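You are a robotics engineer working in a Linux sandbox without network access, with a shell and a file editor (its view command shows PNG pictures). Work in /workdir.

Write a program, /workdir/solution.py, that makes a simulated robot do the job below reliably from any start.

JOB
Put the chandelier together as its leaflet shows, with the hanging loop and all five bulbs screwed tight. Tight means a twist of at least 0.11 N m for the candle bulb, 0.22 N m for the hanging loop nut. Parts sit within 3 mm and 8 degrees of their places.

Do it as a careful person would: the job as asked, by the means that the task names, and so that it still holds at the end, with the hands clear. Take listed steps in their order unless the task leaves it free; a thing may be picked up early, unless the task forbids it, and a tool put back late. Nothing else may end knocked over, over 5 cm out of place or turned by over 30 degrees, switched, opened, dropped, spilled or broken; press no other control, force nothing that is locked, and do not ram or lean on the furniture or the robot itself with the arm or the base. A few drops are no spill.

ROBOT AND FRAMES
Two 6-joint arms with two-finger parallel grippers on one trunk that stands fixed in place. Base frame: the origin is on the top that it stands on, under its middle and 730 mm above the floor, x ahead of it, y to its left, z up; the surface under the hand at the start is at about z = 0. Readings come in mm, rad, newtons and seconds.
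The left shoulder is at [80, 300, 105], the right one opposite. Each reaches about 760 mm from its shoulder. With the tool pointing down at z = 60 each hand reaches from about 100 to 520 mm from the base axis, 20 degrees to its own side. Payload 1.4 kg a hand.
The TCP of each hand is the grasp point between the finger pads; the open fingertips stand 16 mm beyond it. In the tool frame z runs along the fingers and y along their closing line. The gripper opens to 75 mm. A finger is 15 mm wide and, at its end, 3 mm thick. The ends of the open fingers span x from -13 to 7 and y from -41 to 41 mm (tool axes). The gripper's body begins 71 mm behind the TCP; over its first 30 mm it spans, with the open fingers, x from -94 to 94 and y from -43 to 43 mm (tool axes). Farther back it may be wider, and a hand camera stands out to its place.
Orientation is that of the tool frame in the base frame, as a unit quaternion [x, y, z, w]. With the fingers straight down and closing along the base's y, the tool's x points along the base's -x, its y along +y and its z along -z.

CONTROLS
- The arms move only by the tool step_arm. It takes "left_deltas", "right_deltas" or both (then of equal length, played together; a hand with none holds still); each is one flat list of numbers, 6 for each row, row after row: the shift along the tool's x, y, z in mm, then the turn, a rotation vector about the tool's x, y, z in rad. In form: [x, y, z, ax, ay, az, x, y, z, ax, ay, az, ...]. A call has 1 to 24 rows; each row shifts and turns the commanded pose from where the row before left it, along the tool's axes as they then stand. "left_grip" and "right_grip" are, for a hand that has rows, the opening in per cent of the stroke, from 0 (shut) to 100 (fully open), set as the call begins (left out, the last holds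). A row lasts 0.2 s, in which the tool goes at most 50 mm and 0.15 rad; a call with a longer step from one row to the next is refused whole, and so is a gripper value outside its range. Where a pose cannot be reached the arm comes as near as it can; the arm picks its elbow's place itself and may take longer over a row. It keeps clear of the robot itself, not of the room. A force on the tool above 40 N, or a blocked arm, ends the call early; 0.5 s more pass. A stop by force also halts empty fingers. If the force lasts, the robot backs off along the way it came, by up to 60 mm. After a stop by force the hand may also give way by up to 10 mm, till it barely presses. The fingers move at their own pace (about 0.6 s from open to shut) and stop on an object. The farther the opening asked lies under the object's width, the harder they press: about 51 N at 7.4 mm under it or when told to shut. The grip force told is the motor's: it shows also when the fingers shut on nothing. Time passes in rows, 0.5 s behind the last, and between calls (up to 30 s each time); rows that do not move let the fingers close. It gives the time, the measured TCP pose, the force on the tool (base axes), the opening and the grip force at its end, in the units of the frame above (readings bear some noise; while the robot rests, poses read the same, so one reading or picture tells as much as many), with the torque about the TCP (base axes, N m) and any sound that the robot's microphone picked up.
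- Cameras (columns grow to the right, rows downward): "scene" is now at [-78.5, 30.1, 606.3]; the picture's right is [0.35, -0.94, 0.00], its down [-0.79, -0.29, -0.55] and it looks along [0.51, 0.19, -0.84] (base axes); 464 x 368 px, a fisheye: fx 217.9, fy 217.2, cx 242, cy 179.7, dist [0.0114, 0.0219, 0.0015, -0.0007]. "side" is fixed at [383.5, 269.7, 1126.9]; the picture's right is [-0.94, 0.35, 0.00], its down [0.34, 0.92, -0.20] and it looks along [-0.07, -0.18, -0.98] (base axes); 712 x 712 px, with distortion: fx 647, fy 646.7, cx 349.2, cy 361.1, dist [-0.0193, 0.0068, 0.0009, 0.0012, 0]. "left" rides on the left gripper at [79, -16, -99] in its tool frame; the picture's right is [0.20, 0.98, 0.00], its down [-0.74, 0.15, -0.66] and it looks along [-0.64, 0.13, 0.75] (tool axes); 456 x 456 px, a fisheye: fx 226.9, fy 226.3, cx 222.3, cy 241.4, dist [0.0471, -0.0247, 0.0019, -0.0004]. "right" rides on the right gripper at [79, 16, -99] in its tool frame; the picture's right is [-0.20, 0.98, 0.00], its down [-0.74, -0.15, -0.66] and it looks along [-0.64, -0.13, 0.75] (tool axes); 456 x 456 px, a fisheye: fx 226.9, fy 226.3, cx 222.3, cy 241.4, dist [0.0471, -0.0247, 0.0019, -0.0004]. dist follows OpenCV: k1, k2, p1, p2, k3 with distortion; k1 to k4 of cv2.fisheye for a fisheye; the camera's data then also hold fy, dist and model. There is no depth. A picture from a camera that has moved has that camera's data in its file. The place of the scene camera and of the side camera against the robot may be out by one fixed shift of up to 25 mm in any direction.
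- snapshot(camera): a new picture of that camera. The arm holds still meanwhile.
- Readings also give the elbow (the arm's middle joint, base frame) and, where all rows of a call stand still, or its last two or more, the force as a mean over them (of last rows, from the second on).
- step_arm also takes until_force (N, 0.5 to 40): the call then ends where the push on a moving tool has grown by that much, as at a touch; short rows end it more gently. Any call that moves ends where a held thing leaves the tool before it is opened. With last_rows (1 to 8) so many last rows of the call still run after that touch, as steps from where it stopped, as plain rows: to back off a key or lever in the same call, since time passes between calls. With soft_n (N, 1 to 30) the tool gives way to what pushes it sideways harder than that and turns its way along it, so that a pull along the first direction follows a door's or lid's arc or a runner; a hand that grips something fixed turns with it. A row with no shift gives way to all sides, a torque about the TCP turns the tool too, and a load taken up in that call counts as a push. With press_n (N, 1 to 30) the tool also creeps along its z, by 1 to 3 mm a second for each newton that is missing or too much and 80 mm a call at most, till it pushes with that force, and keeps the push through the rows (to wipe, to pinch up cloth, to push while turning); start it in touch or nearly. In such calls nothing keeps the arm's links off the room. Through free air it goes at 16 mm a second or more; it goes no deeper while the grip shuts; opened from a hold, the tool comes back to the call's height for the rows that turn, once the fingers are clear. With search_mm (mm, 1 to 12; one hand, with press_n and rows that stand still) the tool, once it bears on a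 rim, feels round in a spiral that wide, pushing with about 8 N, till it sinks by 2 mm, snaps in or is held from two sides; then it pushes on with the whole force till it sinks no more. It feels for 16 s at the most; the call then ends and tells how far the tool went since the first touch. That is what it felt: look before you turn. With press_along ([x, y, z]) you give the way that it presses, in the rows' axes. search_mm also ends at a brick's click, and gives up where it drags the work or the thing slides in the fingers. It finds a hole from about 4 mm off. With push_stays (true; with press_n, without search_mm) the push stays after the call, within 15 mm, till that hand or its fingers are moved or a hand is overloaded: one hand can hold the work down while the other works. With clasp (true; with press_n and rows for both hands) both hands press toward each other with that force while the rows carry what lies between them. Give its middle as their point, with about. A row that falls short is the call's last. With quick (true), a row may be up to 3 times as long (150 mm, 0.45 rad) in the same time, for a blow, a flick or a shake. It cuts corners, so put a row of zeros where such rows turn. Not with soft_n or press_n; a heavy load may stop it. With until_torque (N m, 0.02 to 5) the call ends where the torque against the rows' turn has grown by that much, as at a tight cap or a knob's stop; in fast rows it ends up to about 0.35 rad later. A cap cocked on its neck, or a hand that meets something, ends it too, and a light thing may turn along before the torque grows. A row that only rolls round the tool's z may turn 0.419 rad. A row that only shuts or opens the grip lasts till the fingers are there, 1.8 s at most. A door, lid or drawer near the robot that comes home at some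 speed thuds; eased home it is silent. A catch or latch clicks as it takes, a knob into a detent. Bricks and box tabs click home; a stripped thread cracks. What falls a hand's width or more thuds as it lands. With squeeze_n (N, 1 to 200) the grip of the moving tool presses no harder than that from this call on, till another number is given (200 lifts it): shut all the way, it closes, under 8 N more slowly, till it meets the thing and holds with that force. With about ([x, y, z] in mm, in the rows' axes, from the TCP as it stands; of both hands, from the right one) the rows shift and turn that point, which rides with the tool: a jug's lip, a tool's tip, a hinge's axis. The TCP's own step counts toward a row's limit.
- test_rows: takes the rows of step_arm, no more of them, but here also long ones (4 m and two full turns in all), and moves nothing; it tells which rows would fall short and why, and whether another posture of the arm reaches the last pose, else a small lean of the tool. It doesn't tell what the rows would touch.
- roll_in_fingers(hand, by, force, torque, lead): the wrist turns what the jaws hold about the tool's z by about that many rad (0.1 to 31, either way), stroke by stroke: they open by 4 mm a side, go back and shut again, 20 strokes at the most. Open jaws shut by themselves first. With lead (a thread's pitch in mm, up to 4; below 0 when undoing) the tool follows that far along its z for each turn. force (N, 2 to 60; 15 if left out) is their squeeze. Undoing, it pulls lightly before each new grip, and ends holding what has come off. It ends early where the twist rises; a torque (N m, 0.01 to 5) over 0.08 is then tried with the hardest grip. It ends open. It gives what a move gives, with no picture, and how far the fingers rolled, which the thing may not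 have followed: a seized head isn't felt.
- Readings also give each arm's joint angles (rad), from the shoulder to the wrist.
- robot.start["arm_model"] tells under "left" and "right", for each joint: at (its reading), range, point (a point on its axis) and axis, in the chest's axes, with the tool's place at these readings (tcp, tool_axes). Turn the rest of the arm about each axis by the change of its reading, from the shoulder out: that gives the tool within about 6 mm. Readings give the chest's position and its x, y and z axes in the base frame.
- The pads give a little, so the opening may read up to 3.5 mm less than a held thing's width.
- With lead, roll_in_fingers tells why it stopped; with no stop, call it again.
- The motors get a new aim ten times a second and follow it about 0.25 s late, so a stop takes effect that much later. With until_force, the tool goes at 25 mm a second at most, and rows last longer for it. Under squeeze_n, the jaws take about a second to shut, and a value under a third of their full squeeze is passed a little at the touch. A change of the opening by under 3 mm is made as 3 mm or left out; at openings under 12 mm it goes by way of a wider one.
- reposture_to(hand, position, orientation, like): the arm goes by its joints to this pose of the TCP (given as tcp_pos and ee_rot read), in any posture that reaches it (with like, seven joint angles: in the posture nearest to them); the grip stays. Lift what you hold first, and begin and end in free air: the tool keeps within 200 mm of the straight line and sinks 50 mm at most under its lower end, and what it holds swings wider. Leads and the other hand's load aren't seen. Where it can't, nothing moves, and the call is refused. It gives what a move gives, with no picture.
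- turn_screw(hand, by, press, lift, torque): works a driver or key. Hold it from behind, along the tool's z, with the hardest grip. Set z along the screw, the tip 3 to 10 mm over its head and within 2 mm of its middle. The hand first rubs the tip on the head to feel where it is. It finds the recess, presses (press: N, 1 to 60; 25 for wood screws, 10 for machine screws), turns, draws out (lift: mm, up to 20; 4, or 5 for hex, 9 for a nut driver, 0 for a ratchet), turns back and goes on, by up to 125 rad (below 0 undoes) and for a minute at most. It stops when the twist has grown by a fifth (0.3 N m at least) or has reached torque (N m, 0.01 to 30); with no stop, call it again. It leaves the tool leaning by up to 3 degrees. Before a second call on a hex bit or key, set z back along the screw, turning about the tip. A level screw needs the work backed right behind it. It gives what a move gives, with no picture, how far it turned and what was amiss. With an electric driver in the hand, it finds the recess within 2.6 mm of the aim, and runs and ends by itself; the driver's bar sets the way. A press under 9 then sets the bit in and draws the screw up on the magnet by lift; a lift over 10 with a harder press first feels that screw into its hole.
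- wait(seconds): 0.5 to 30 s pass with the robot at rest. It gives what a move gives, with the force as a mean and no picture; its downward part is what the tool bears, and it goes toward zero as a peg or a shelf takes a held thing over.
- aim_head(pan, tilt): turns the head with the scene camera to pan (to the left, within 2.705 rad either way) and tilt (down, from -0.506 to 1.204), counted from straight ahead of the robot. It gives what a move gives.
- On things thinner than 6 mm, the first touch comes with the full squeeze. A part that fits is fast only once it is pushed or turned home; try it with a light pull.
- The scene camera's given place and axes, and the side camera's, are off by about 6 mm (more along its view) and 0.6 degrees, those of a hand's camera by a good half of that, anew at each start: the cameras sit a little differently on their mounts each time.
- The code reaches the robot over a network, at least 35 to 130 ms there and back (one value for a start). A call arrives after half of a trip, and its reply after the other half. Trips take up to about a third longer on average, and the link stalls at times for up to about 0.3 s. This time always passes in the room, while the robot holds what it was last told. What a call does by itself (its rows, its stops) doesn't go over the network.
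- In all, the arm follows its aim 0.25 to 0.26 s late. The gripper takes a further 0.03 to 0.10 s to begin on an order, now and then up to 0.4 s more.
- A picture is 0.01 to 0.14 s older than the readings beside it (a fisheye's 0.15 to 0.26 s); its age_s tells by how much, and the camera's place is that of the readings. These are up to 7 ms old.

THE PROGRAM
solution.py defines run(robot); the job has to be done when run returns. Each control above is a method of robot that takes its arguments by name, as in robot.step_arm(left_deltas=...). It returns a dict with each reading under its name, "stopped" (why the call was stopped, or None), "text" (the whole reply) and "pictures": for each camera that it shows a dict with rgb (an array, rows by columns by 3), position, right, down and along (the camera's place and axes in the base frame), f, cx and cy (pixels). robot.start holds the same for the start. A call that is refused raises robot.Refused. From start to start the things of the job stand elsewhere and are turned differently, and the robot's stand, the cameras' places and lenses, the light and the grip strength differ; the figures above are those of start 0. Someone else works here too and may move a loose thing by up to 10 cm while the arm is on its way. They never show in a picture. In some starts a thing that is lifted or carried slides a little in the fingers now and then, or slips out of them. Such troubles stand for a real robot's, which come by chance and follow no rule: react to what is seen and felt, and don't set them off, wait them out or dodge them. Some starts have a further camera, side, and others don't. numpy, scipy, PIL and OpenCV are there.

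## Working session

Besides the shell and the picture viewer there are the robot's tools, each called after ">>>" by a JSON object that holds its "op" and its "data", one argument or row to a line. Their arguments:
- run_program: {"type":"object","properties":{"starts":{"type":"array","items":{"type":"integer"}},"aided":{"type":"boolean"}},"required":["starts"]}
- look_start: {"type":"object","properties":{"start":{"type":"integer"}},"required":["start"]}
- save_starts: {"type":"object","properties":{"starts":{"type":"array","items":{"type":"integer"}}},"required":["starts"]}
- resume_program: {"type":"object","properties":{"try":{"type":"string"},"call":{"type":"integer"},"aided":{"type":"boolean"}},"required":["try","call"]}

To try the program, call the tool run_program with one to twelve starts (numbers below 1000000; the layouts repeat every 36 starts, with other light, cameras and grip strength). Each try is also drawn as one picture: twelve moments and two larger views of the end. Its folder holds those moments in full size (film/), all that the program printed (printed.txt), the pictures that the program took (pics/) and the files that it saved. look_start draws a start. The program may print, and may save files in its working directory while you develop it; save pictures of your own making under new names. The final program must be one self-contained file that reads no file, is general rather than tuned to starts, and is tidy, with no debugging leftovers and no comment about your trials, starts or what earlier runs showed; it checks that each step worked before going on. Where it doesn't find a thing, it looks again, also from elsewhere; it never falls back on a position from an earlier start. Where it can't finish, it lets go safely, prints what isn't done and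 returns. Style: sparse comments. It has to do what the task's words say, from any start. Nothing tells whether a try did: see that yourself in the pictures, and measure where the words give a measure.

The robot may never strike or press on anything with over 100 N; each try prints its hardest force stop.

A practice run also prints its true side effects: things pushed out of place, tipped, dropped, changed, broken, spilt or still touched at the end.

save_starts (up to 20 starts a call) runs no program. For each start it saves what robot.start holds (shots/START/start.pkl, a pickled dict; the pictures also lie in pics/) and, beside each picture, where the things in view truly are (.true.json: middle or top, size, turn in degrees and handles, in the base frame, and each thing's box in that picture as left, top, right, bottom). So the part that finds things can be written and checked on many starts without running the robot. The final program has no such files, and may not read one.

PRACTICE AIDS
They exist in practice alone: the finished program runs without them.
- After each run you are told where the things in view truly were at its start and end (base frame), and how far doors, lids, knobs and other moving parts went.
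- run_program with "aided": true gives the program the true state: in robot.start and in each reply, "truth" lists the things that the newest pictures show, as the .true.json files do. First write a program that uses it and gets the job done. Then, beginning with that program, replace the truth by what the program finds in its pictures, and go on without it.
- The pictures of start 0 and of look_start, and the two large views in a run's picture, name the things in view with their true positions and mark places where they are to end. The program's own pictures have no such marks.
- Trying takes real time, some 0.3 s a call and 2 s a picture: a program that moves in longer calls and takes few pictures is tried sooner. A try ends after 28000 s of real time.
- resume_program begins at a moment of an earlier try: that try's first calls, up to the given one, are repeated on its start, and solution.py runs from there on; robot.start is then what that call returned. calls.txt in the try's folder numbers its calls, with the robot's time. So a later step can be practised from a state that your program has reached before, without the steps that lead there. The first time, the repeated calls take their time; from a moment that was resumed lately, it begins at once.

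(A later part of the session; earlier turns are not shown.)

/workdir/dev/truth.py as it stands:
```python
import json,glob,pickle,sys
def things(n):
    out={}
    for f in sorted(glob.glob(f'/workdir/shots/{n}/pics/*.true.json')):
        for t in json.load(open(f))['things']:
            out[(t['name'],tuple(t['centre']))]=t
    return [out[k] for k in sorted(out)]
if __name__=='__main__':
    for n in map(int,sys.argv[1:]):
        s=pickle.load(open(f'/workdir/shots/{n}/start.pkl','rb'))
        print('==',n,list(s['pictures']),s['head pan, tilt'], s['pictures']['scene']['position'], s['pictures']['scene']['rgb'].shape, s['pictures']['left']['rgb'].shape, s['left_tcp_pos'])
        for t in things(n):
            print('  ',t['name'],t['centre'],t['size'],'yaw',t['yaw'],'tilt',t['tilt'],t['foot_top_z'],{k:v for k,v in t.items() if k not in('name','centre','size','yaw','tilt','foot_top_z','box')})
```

View /workdir/view/leaf.png

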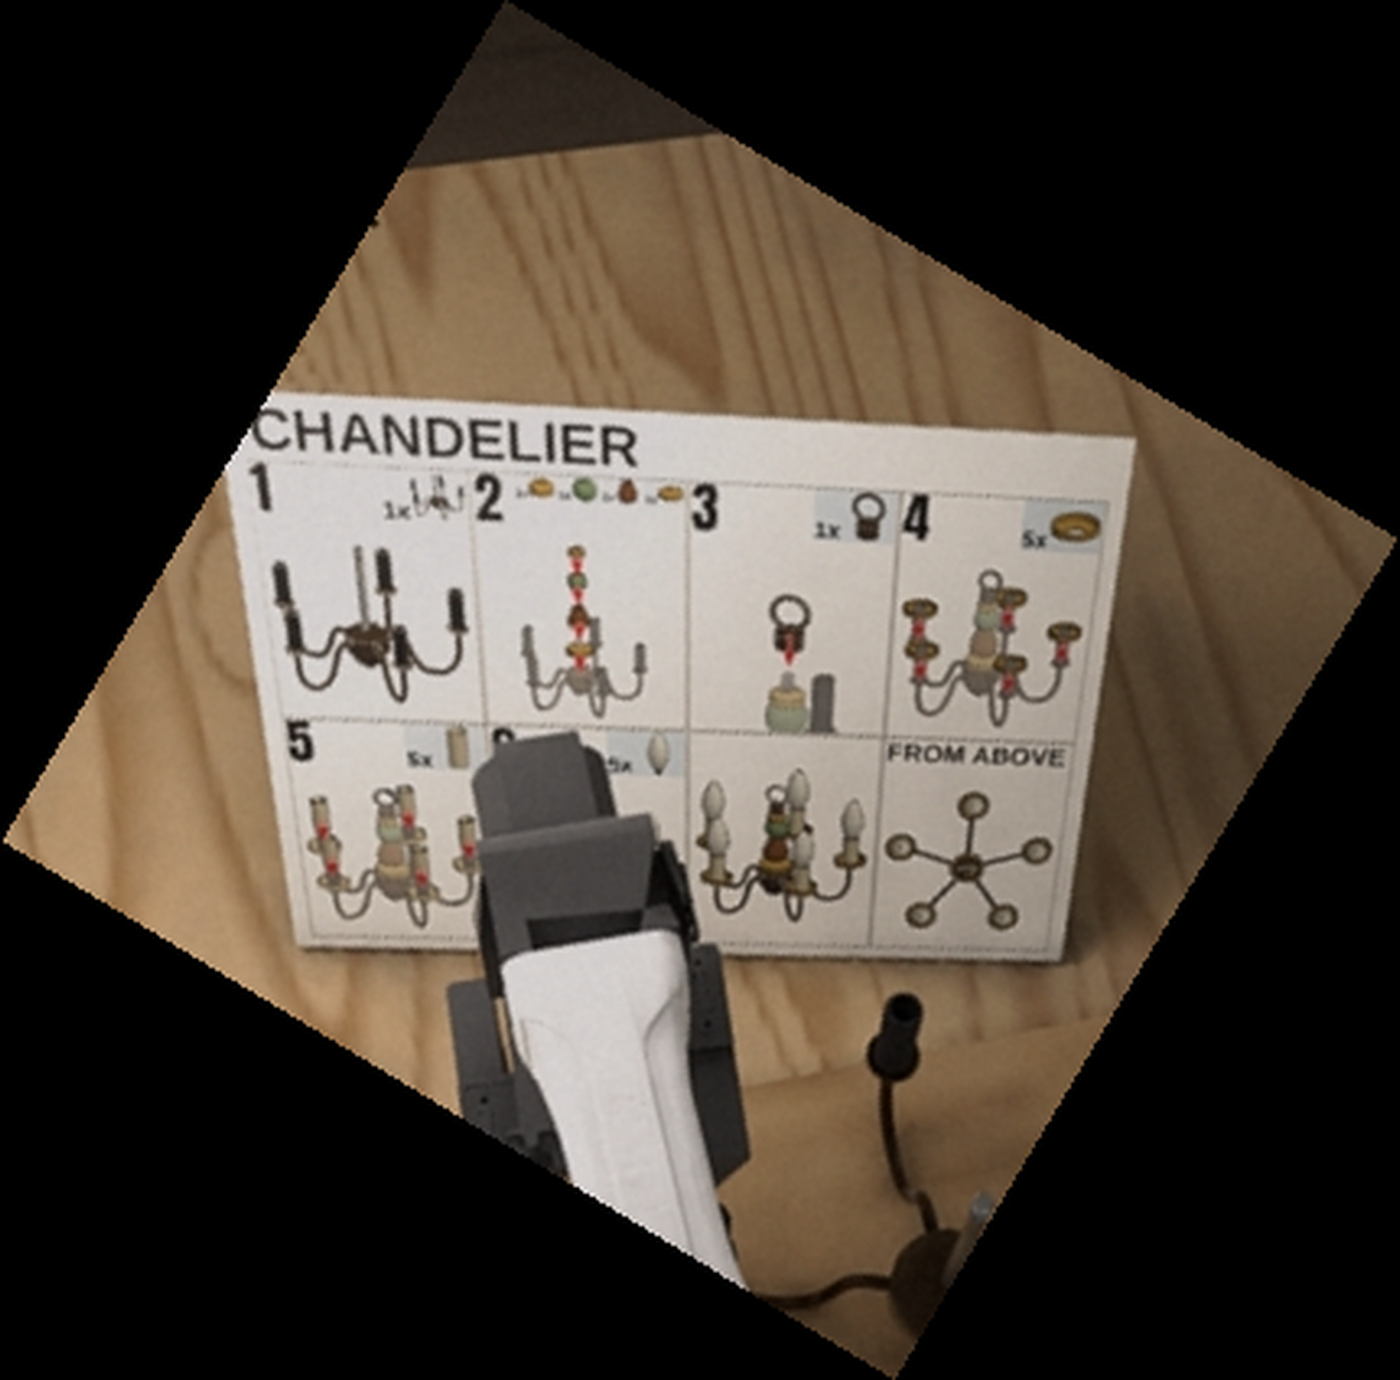

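```bash
cd /workdir; cat > dev/cam.py <<'E'
import numpy as np, cv2, pickle, json
def project(c,P):
    P=np.asarray(P,float); d=P-np.asarray(c['position'])
    x=d@np.asarray(c['right']); y=d@np.asarray(c['down']); z=d@np.asarray(c['along'])
    k=np.asarray(c.get('dist',[0,0,0,0,0])); fy=c.get('fy',c['f'])
    if c.get('model')=='fisheye':
        r=np.hypot(x,y)+1e-9; t=np.arctan2(r,z); t2=t*t
        td=t*(1+t2*(k[0]+t2*(k[1]+t2*(k[2]+t2*k[3]))))
        u=x/r*td; v=y/r*td
    else:
        a=x/z; b=y/z; r2=a*a+b*b
        k=np.r_[k,np.zeros(5)][:5]
        g=1+r2*(k[0]+r2*(k[1]+r2*k[4]))
        u=a*g+2*k[2]*a*b+k[3]*(r2+2*a*a); v=b*g+k[2]*(r2+2*b*b)+2*k[3]*a*b
    return np.stack([c['cx']+c['f']*u,c['cy']+fy*v],-1)
def top(c,z=12,x=(-50,750),y=(-750,750),res=1.5):
    X,Y=np.meshgrid(np.arange(x[1],x[0],-res),np.arange(y[1],y[0],-res),indexing='ij')
    uv=project(c,np.stack([X,Y,np.full_like(X,z)],-1)).astype(np.float32)
    return cv2.remap(np.ascontiguousarray(c['rgb']),uv[...,0],uv[...,1],cv2.INTER_CUBIC)
def load(n): return pickle.load(open(f'/workdir/shots/{n}/start.pkl','rb'))
E
python3 - <<'E'
import sys; sys.path.insert(0,'dev')
from cam import *
for g in range(6):
    ims=[]
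    for n in range(g*6,g*6+6):
        s=load(n); im=top(s['pictures']['side'],res=1.6,y=(-700,700),x=(-30,720)).copy()
        im=np.clip(im*(120/im[im.sum(-1)>0].mean()),0,255).astype(np.uint8)
        cv2.putText(im,str(n),(5,30),0,1,(255,255,0),2); ims.append(im)
    m=np.vstack([np.hstack(ims[i:i+2]) for i in range(0,6,2)])
    cv2.imwrite(f'view/m{g}.png',m[...,::-1])
for n in range(40):
    s=load(n); print(n,list(s['pictures']),s['left_tcp_pos'],s['right_tcp_pos'],[ (s['pictures'][k]['rgb'].shape[:2],s['pictures'][k]['f']) for k in ('scene','left','side') if k in s['pictures']], s['arm_model']['left']['point'][0],s['chest position'])
E
```

```text
0 ['scene', 'right', 'left', 'side'] [399.7, 290.8, 115.5] [398.8, -291.0, 122.0] [((368, 464), 217.9), ((456, 456), 226.9), ((712, 712), 647.0)] [60.0, 300.0, -40.9] [-0.1, -0.0, 105.1]
1 ['scene', 'right', 'left', 'side'] [398.6, 294.6, 131.6] [399.9, -291.1, 125.4] [((368, 464), 217.9), ((456, 456), 226.9), ((712, 712), 691.3)] [60.0, 300.0, -40.9] [-0.0, 0.1, 104.9]
2 ['scene', 'right', 'left', 'side'] [209.3, 513.3, 114.7] [399.6, -291.6, 122.2] [((368, 464), 217.9), ((456, 456), 226.9), ((712, 712), 614.8)] [60.0, 300.0, -40.9] [0.0, 0.0, 105.1]
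3 ['scene', 'right', 'left', 'side'] [399.9, 291.9, 114.4] [399.4, -291.8, 121.3] [((368, 464), 217.9), ((456, 456), 226.9), ((712, 712), 717.8)] [60.0, 300.0, -40.9] [0.1, 0.0, 105.0]
4 ['scene', 'right', 'left', 'side'] [398.0, 291.5, 115.5] [397.9, -292.1, 122.1] [((368, 464), 217.9), ((456, 456), 226.9), ((712, 712), 603.0)] [60.0, 300.0, -40.9] [0.2, -0.1, 105.2]
5 ['scene', 'right', 'left', 'side'] [398.5, 291.9, 115.1] [400.3, -292.7, 121.8] [((368, 464), 217.9), ((456, 456), 226.9), ((712, 712), 596.5)] [60.0, 300.0, -40.9] [0.0, 0.1, 105.0]
6 ['scene', 'right', 'left', 'side'] [398.6, 291.0, 115.3] [398.7, -292.6, 121.8] [((368, 464), 217.9), ((456, 456), 226.9), ((712, 712), 559.9)] [60.0, 300.0, -40.9] [0.1, -0.2, 105.0]
7 ['scene', 'right', 'left', 'side'] [398.8, 292.2, 116.5] [399.8, -292.5, 122.3] [((368, 464), 217.9), ((456, 456), 226.9), ((712, 712), 877.2)] [60.0, 300.0, -40.9] [-0.0, 0.1, 104.9]
8 ['scene', 'right', 'left', 'side'] [400.2, 292.7, 115.1] [399.1, -295.9, 124.2] [((368, 464), 217.9), ((456, 456), 226.9), ((712, 712), 480.5)] [60.0, 300.0, -40.9] [-0.1, 0.1, 105.0]
9 ['scene', 'right', 'left', 'side'] [243.2, 487.4, 115.4] [398.3, -292.1, 122.8] [((368, 464), 217.9), ((456, 456), 226.9), ((712, 712), 626.2)] [60.0, 300.0, -40.9] [-0.0, -0.1, 105.1]
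10 ['scene', 'right', 'left', 'side'] [399.0, 290.8, 115.3] [399.7, -291.7, 121.9] [((368, 464), 217.9), ((456, 456), 226.9), ((712, 712), 725.4)] [60.0, 300.0, -40.9] [-0.2, 0.0, 105.1]
11 ['scene', 'right', 'left', 'side'] [398.7, 291.1, 115.6] [399.3, -291.5, 121.9] [((368, 464), 217.9), ((456, 456), 226.9), ((712, 712), 650.1)] [60.0, 300.0, -40.9] [0.1, -0.0, 105.2]
12 ['scene', 'right', 'left', 'side'] [261.1, 472.7, 115.5] [399.1, -292.5, 122.6] [((368, 464), 217.9), ((456, 456), 226.9), ((712, 712), 616.0)] [60.0, 300.0, -40.9] [0.1, 0.1, 105.0]
13 ['scene', 'right', 'left', 'side'] [398.2, 291.0, 116.1] [399.1, -291.8, 122.4] [((368, 464), 217.9), ((456, 456), 226.9), ((712, 712), 693.9)] [60.0, 300.0, -40.9] [0.0, -0.1, 105.1]
14 ['scene', 'right', 'left', 'side'] [400.1, 291.9, 115.7] [398.7, -291.9, 122.8] [((368, 464), 217.9), ((456, 456), 226.9), ((712, 712), 682.4)] [60.0, 300.0, -40.9] [0.2, 0.2, 105.0]
15 ['scene', 'right', 'left', 'side'] [399.1, 294.0, 116.1] [399.7, -291.6, 121.5] [((368, 464), 217.9), ((456, 456), 226.9), ((712, 712), 780.8)] [60.0, 300.0, -40.9] [0.0, -0.0, 105.0]
16 ['scene', 'right', 'left', 'side'] [398.5, 291.1, 113.9] [400.6, -291.2, 121.3] [((368, 464), 217.9), ((456, 456), 226.9), ((712, 712), 703.8)] [60.0, 300.0, -40.9] [-0.1, 0.1, 105.0]
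17 ['scene', 'right', 'left', 'side'] [258.8, 471.2, 106.2] [399.4, -292.2, 122.6] [((368, 464), 217.9), ((456, 456), 226.9), ((712, 712), 584.2)] [60.0, 300.0, -40.9] [0.0, -0.1, 105.0]
18 ['scene', 'right', 'left', 'side'] [240.3, 490.8, 114.7] [399.4, -292.3, 121.7] [((368, 464), 217.9), ((456, 456), 226.9), ((712, 712), 577.8)] [60.0, 300.0, -40.9] [0.0, -0.1, 105.1]
19 ['scene', 'right', 'left', 'side'] [400.0, 292.7, 113.7] [399.1, -292.1, 122.1] [((368, 464), 217.9), ((456, 456), 226.9), ((712, 712), 517.5)] [60.0, 300.0, -40.9] [-0.1, 0.0, 105.1]
20 ['scene', 'right', 'left', 'side'] [253.2, 477.9, 115.2] [399.9, -292.3, 122.4] [((368, 464), 217.9), ((456, 456), 226.9), ((712, 712), 563.1)] [60.0, 300.0, -40.9] [-0.1, 0.0, 104.8]
21 ['scene', 'right', 'left', 'side'] [268.2, 462.8, 121.8] [399.5, -292.6, 122.3] [((368, 464), 217.9), ((456, 456), 226.9), ((712, 712), 582.7)] [60.0, 300.0, -40.9] [0.2, 0.2, 105.0]
22 ['scene', 'right', 'left', 'side'] [399.9, 291.2, 116.1] [400.1, -291.9, 122.6] [((368, 464), 217.9), ((456, 456), 226.9), ((712, 712), 618.5)] [60.0, 300.0, -40.9] [-0.0, 0.1, 105.0]
23 ['scene', 'right', 'left', 'side'] [266.6, 464.5, 115.5] [398.3, -291.2, 122.4] [((368, 464), 217.9), ((456, 456), 226.9), ((712, 712), 588.2)] [60.0, 300.0, -40.9] [0.0, -0.1, 105.1]
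24 ['scene', 'right', 'left', 'side'] [275.2, 454.6, 114.0] [399.4, -292.7, 121.6] [((368, 464), 217.9), ((456, 456), 226.9), ((712, 712), 668.9)] [60.0, 300.0, -40.9] [0.0, 0.1, 105.0]
25 ['scene', 'right', 'left', 'side'] [397.9, 291.2, 115.1] [399.6, -292.8, 122.0] [((368, 464), 217.9), ((456, 456), 226.9), ((712, 712), 866.1)] [60.0, 300.0, -40.9] [-0.0, -0.1, 105.1]
26 ['scene', 'right', 'left', 'side'] [399.7, 290.8, 116.2] [399.9, -292.6, 122.6] [((368, 464), 217.9), ((456, 456), 226.9), ((712, 712), 637.6)] [60.0, 300.0, -40.9] [-0.2, 0.0, 105.1]
27 ['scene', 'right', 'left', 'side'] [248.2, 483.5, 115.4] [399.6, -291.7, 122.3] [((368, 464), 217.9), ((456, 456), 226.9), ((712, 712), 532.2)] [60.0, 300.0, -40.9] [-0.1, 0.0, 104.9]
28 ['scene', 'right', 'left', 'side'] [399.6, 291.7, 115.0] [399.6, -291.9, 121.5] [((368, 464), 217.9), ((456, 456), 226.9), ((712, 712), 621.2)] [60.0, 300.0, -40.9] [-0.1, -0.0, 105.1]
29 ['scene', 'right', 'left', 'side'] [400.2, 291.5, 114.9] [400.3, -292.9, 121.3] [((368, 464), 217.9), ((456, 456), 226.9), ((712, 712), 606.8)] [60.0, 300.0, -40.9] [0.1, 0.1, 105.0]
30 ['scene', 'right', 'left', 'side'] [399.5, 290.7, 114.8] [400.3, -291.9, 121.4] [((368, 464), 217.9), ((456, 456), 226.9), ((712, 712), 576.2)] [60.0, 300.0, -40.9] [0.1, 0.2, 105.0]
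31 ['scene', 'right', 'left', 'side'] [400.4, 292.4, 119.1] [399.2, -292.8, 125.3] [((368, 464), 217.9), ((456, 456), 226.9), ((712, 712), 484.7)] [60.0, 300.0, -40.9] [0.1, 0.1, 104.9]
32 ['scene', 'right', 'left', 'side'] [400.0, 292.2, 115.5] [399.2, -292.2, 121.9] [((368, 464), 217.9), ((456, 456), 226.9), ((712, 712), 606.8)] [60.0, 300.0, -40.9] [-0.1, 0.0, 105.1]
33 ['scene', 'right', 'left', 'side'] [227.8, 504.4, 127.3] [398.8, -292.9, 122.2] [((368, 464), 217.9), ((456, 456), 226.9), ((712, 712), 693.5)] [60.0, 300.0, -40.9] [0.0, 0.1, 105.2]
34 ['scene', 'right', 'left', 'side'] [399.7, 292.1, 115.1] [398.9, -292.6, 122.4] [((368, 464), 217.9), ((456, 456), 226.9), ((712, 712), 622.3)] [60.0, 300.0, -40.9] [-0.0, 0.1, 105.0]
35 ['scene', 'right', 'left', 'side'] [398.8, 291.7, 115.4] [401.0, -293.7, 121.9] [((368, 464), 217.9), ((456, 456), 226.9), ((712, 712), 594.1)] [60.0, 300.0, -40.9] [0.1, 0.0, 105.0]
36 ['scene', 'right', 'left', 'side'] [400.0, 290.8, 115.5] [398.9, -290.6, 122.1] [((368, 464), 217.9), ((456, 456), 226.9), ((712, 712), 698.7)] [60.0, 300.0, -40.9] [0.0, 0.0, 105.1]
37 ['scene', 'right', 'left', 'side'] [399.1, 297.0, 128.6] [399.5, -290.8, 122.2] [((368, 464), 217.9), ((456, 456), 226.9), ((712, 712), 685.8)] [60.0, 300.0, -40.9] [0.2, -0.1, 105.0]
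38 ['scene', 'right', 'left', 'side'] [209.3, 513.4, 114.7] [399.3, -291.8, 122.1] [((368, 464), 217.9), ((456, 456), 226.9), ((712, 712), 622.7)] [60.0, 300.0, -40.9] [0.1, -0.2, 105.0]
39 ['scene', 'right', 'left', 'side'] [400.3, 291.5, 114.2] [399.8, -291.8, 121.4] [((368, 464), 217.9), ((456, 456), 226.9), ((712, 712), 579.6)] [60.0, 300.0, -40.9] [0.2, -0.0, 104.9]
```

View /workdir/view/m0.png

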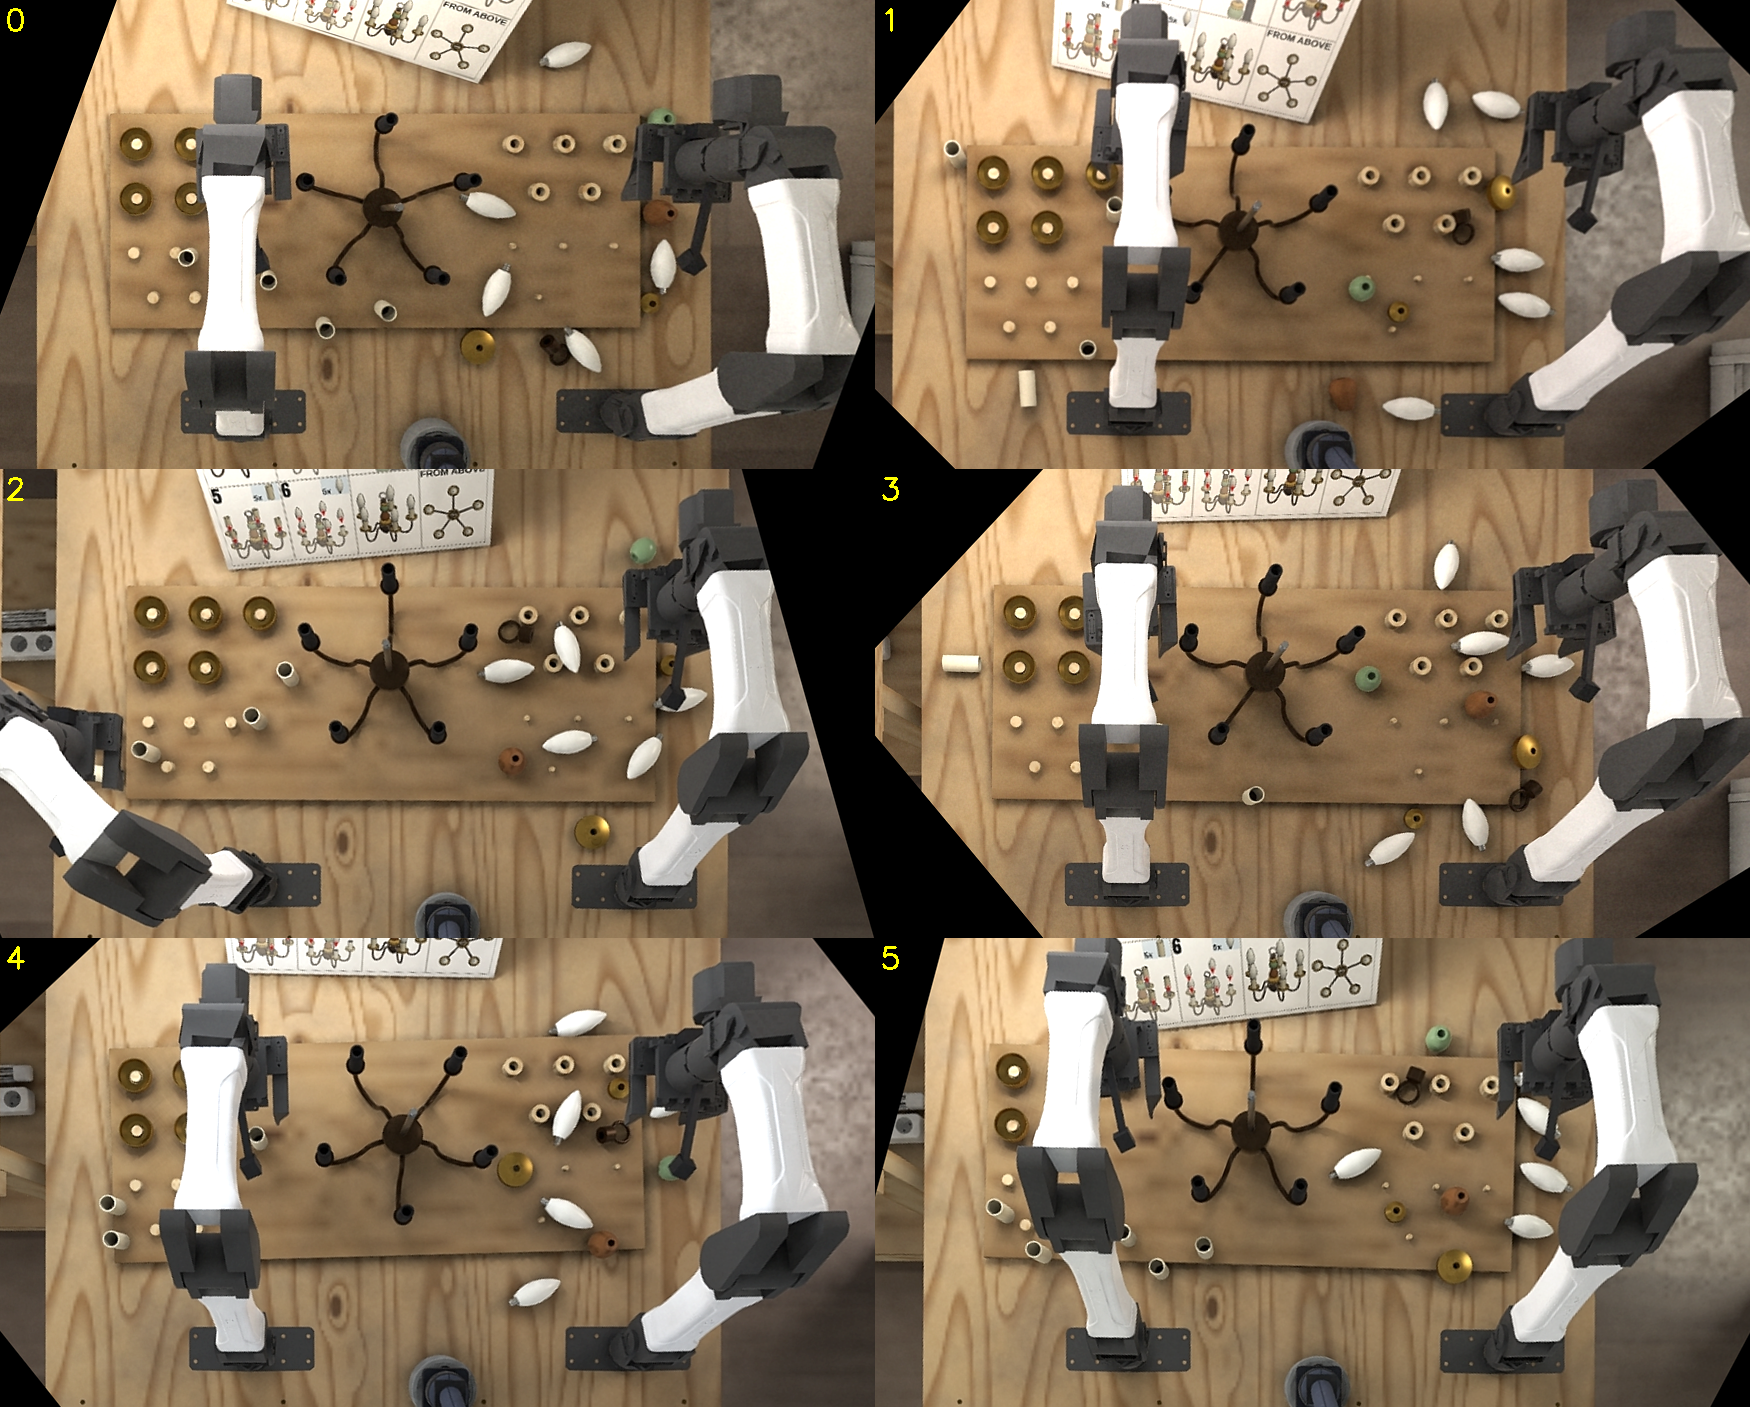

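View /workdir/view/m1.png

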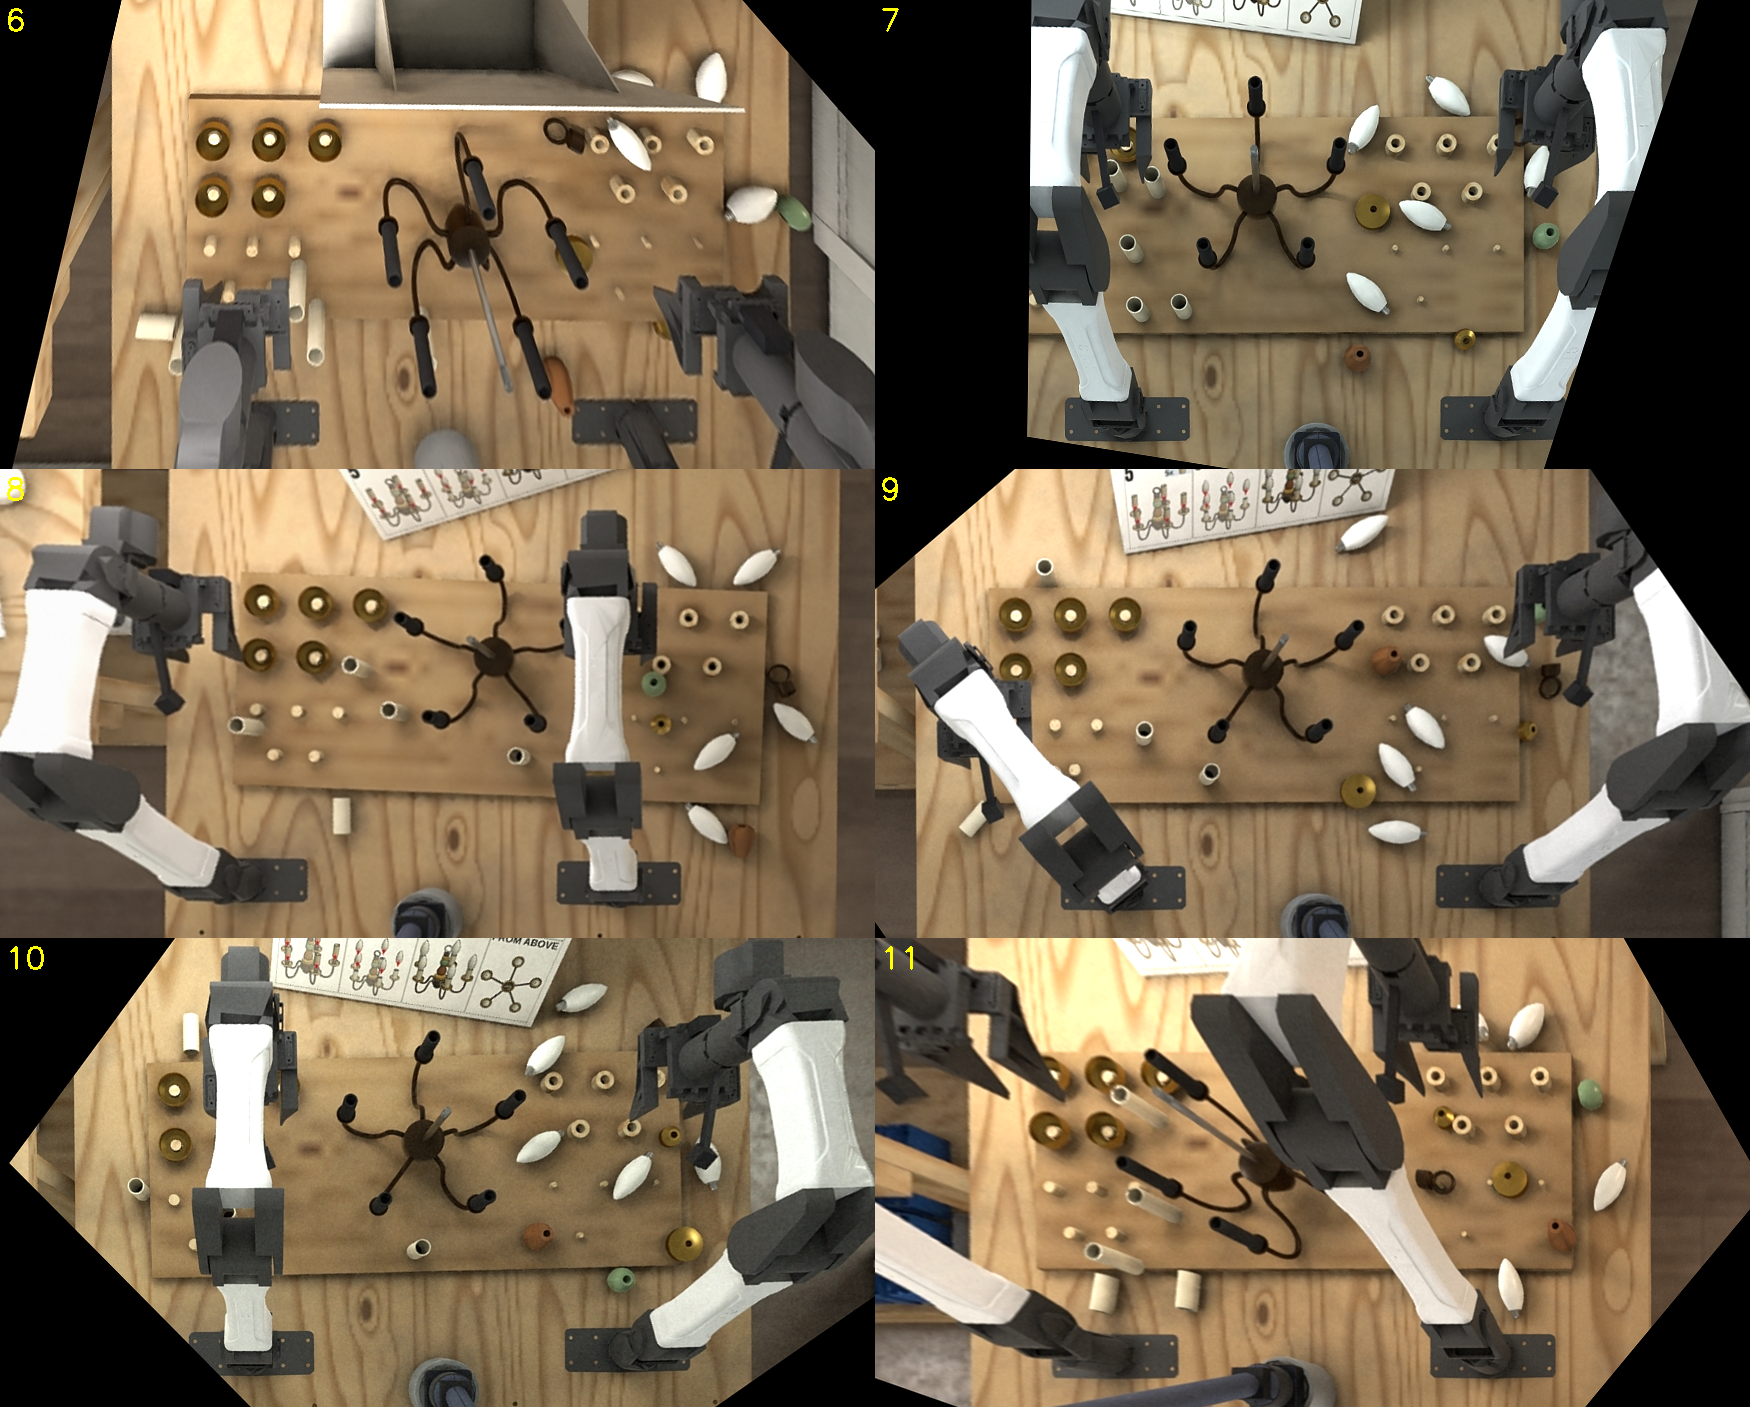

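```bash
cd /workdir; python3 - <<'E'
import sys; sys.path.insert(0,'dev')
from cam import *
from truth import things
for g in range(2):
    ims=[]
    for n in range(12+g*12,24+g*12):
        s=load(n); im=top(s['pictures']['side'],res=2.1,y=(-620,660),x=(20,720)).copy()
        im=np.clip(im*(120/im[im.sum(-1)>0].mean()),0,255).astype(np.uint8)
        cv2.putText(im,str(n),(5,30),0,1,(255,255,0),2); ims.append(im)
    m=np.vstack([np.hstack(ims[i:i+3]) for i in range(0,12,3)])
    cv2.imwrite(f'view/m{g}.png',m[...,::-1])
for n in range(36):
    T=things(n); f=[t for t in T if 'frame' in t['name']][0]
    o=f"{n} fr{f['centre'][:2]} {f['yaw']:.0f} |"
    for k in ('foot','vase','ball','neck','loop'):
        for t in T:
            if k in t['name']: o+=f" {k}({t['centre'][0]:.0f},{t['centre'][1]:.0f},{t['centre'][2]:.0f};{t['tilt']})"
    o+=' | sl '+' '.join(f"({t['centre'][0]:.0f},{t['centre'][1]:.0f};{t['tilt']})" for t in T if 'sleeve' in t['name'] and t['tilt']>0)
    o+=' cups '+str(sorted({(t['centre'][2],t['tilt']) for t in T if 'cup' in t['name']}))
    print(o)
E
```

```text
0 fr[397.0, 90.0] -90 | foot(164,-73,8;0) vase(376,-356,25;0) ball(523,-361,17;0) neck(233,-347,8;0) | sl  cups [(27.0, 0)]
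1 fr[347.0, 140.0] -90 | foot(413,-290,17;20) vase(92,-38,18;100) ball(257,-63,29;0) neck(223,-125,20;0) | sl (99,461;90) cups [(27.0, 0)]
2 fr[397.0, 90.0] -90 | foot(147,-231,8;0) vase(256,-101,37;0) ball(590,-307,18;90) neck(413,-354,8;0) | sl (234,545;90) (292,550;90) cups [(27.0, 0)]
3 fr[394.0, 93.0] -91 | foot(271,-336,17;20) vase(343,-252,37;0) ball(383,-77,29;0) neck(165,-159,8;0) | sl (411,562;90) cups [(27.0, 0)]
4 fr[373.0, 67.0] 89 | foot(343,-115,20;0) vase(224,-250,37;0) ball(345,-361,18;72) neck(470,-279,20;0) | sl (580,357;90) cups [(27.0, 0)]
5 fr[397.0, 105.0] -91 | foot(193,-217,20;0) vase(294,-215,37;0) ball(554,-191,17;0) neck(279,-123,20;0) | sl  cups [(27.0, 0)]
6 fr[437.0, -14.0] -91 | foot(340,-196,20;0) vase(152,-167,25;0) ball(408,-535,18;90) neck(221,-341,15;31) | sl (229,453;90) cups [(27.0, 0)]
7 fr[397.0, 90.0] -90 | foot(383,-90,20;0) vase(154,-66,25;0) ball(344,-362,17;0) neck(183,-236,14;27) | sl  cups [(27.0, 0)]
8 fr[421.0, -114.0] -92 | foot(213,-267,20;0) vase(132,-494,18;109) ball(377,-353,29;0) neck(315,-365,20;0) | sl (165,141;90) cups [(27.0, 0)]
9 fr[397.0, 90.0] -90 | foot(211,-70,20;0) vase(413,-111,37;0) ball(496,-358,17;0) neck(307,-343,14;28) | sl (171,531;90) cups [(27.0, 0)]
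10 fr[389.0, 39.0] -89 | foot(225,-383,20;0) vase(239,-148,37;0) ball(170,-283,17;0) neck(395,-362,20;0) | sl (564,390;90) cups [(27.0, 0)]
11 fr[317.0, -10.0] 165 | foot(331,-335,20;0) vase(238,-418,37;0) ball(464,-461,18;90) neck(428,-233,20;0) | sl (155,303;90) (159,172;90) cups [(27.0, 0)]
12 fr[397.0, 90.0] -90 | foot(178,-110,15;17) vase(517,-375,25;0) ball(486,-81,29;0) neck(415,-306,20;0) | sl (143,349;90) (155,426;90) cups [(27.0, 0)]
13 fr[406.0, -89.0] -89 | foot(238,-510,20;0) vase(457,-458,37;0) ball(482,-358,29;0) neck(440,-566,8;0) | sl (157,168;90) cups [(27.0, 0)]
14 fr[406.0, 94.0] -90 | foot(566,-200,15;15) vase(241,-350,25;0) ball(249,-215,29;0) neck(195,-281,14;31) | sl  cups [(27.0, 0)]
15 fr[401.0, 114.0] -92 | foot(537,-177,18;23) vase(360,-99,37;0) ball(285,-299,29;0) neck(179,-248,15;36) | sl (172,363;90) (172,443;90) cups [(27.0, 0)]
16 fr[410.0, 63.0] 88 | foot(168,-176,8;0) vase(574,-331,25;0) ball(215,-328,29;0) neck(166,-88,8;0) | sl (161,546;90) cups [(27.0, 0)]
17 fr[397.0, 90.0] -90 | foot(436,-95,20;0) vase(321,-407,18;109) ball(376,-372,17;0) neck(361,-233,20;0) | sl  cups [(27.0, 0)]
18 fr[397.0, 90.0] -90 | foot(231,-351,15;15) vase(568,-303,25;0) ball(264,-221,29;0) neck(420,-125,20;0) | sl (157,389;90) (563,534;90) cups [(27.0, 0)]
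19 fr[376.0, 107.0] 92 | foot(226,-128,20;0) vase(322,-322,37;0) ball(398,-309,29;0) neck(335,-191,20;0) | sl (167,544;90) (312,558;90) cups [(27.0, 0)]
20 fr[397.0, 90.0] -90 | foot(234,-349,15;16) vase(544,-352,25;0) ball(240,-270,29;0) neck(548,-255,14;26) | sl  cups [(27.0, 0)]
21 fr[397.0, 90.0] -90 | foot(325,-125,20;0) vase(322,-376,25;0) ball(489,-352,17;0) neck(158,-138,8;0) | sl (149,146;90) cups [(27.0, 0)]
22 fr[393.0, -45.0] -94 | foot(160,-331,8;0) vase(526,-458,25;0) ball(407,-399,29;0) neck(305,-353,20;0) | sl (139,410;90) (153,46;90) cups [(27.0, 0)]
23 fr[397.0, 90.0] -90 | foot(486,-371,8;0) vase(226,-312,37;0) ball(165,-62,17;0) neck(244,-250,20;0) | sl (154,339;90) cups [(27.0, 0)]
24 fr[397.0, 90.0] -90 | foot(408,-310,20;0) vase(529,-368,25;0) ball(161,-117,17;0) neck(350,-239,20;0) | sl (156,339;90) (159,210;90) cups [(27.0, 0)]
25 fr[390.0, 60.0] -94 | foot(498,-279,20;0) vase(433,-118,37;0) ball(395,-246,29;0) neck(276,-106,20;0) | sl (148,218;90) cups [(27.0, 0)]
26 fr[397.0, -110.0] -90 | foot(438,-560,8;0) vase(344,-607,18;109) ball(176,-501,17;0) neck(151,-393,8;0) | sl (149,168;90) (153,219;90) cups [(27.0, 0)]
27 fr[397.0, 90.0] -90 | foot(390,-378,8;0) vase(513,-183,37;0) ball(356,-306,29;0) neck(207,-123,20;0) | sl (583,502;90) cups [(27.0, 0)]
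28 fr[371.0, 88.0] 84 | foot(383,-362,14;14) vase(245,-361,25;0) ball(202,-91,29;0) neck(499,-229,20;0) | sl  cups [(27.0, 0)]
29 fr[384.0, 15.0] -178 | foot(568,-415,14;14) vase(201,-392,25;0) ball(407,-281,29;0) neck(271,-462,8;0) | sl  cups [(27.0, 0)]
30 fr[397.0, -10.0] -90 | foot(402,-185,20;0) vase(429,-381,37;0) ball(562,-285,17;0) neck(202,-307,20;0) | sl (274,460;90) cups [(27.0, 0)]
31 fr[402.0, 99.0] -90 | foot(435,-190,20;0) vase(237,-311,37;0) ball(471,-374,17;0) neck(167,-108,8;0) | sl (159,500;90) (573,419;90) cups [(27.0, 0)]
32 fr[397.0, -10.0] -90 | foot(161,-302,8;0) vase(171,-215,25;0) ball(308,-472,17;0) neck(394,-409,20;0) | sl (143,283;90) (348,443;90) cups [(27.0, 0)]
33 fr[397.0, 140.0] -90 | foot(527,-308,8;0) vase(527,-142,37;0) ball(154,-90,18;72) neck(158,-188,8;0) | sl (150,457;90) (586,400;90) cups [(27.0, 0)]
34 fr[397.0, 90.0] -90 | foot(293,-117,20;0) vase(397,-303,37;0) ball(211,-82,29;0) neck(432,-209,20;0) | sl (245,554;90) cups [(27.0, 0)]
35 fr[427.0, 97.0] -2 | foot(391,-372,8;0) vase(297,-282,37;0) ball(303,-375,17;0) neck(246,-140,20;0) | sl (154,526;90) cups [(27.0, 0)]
```

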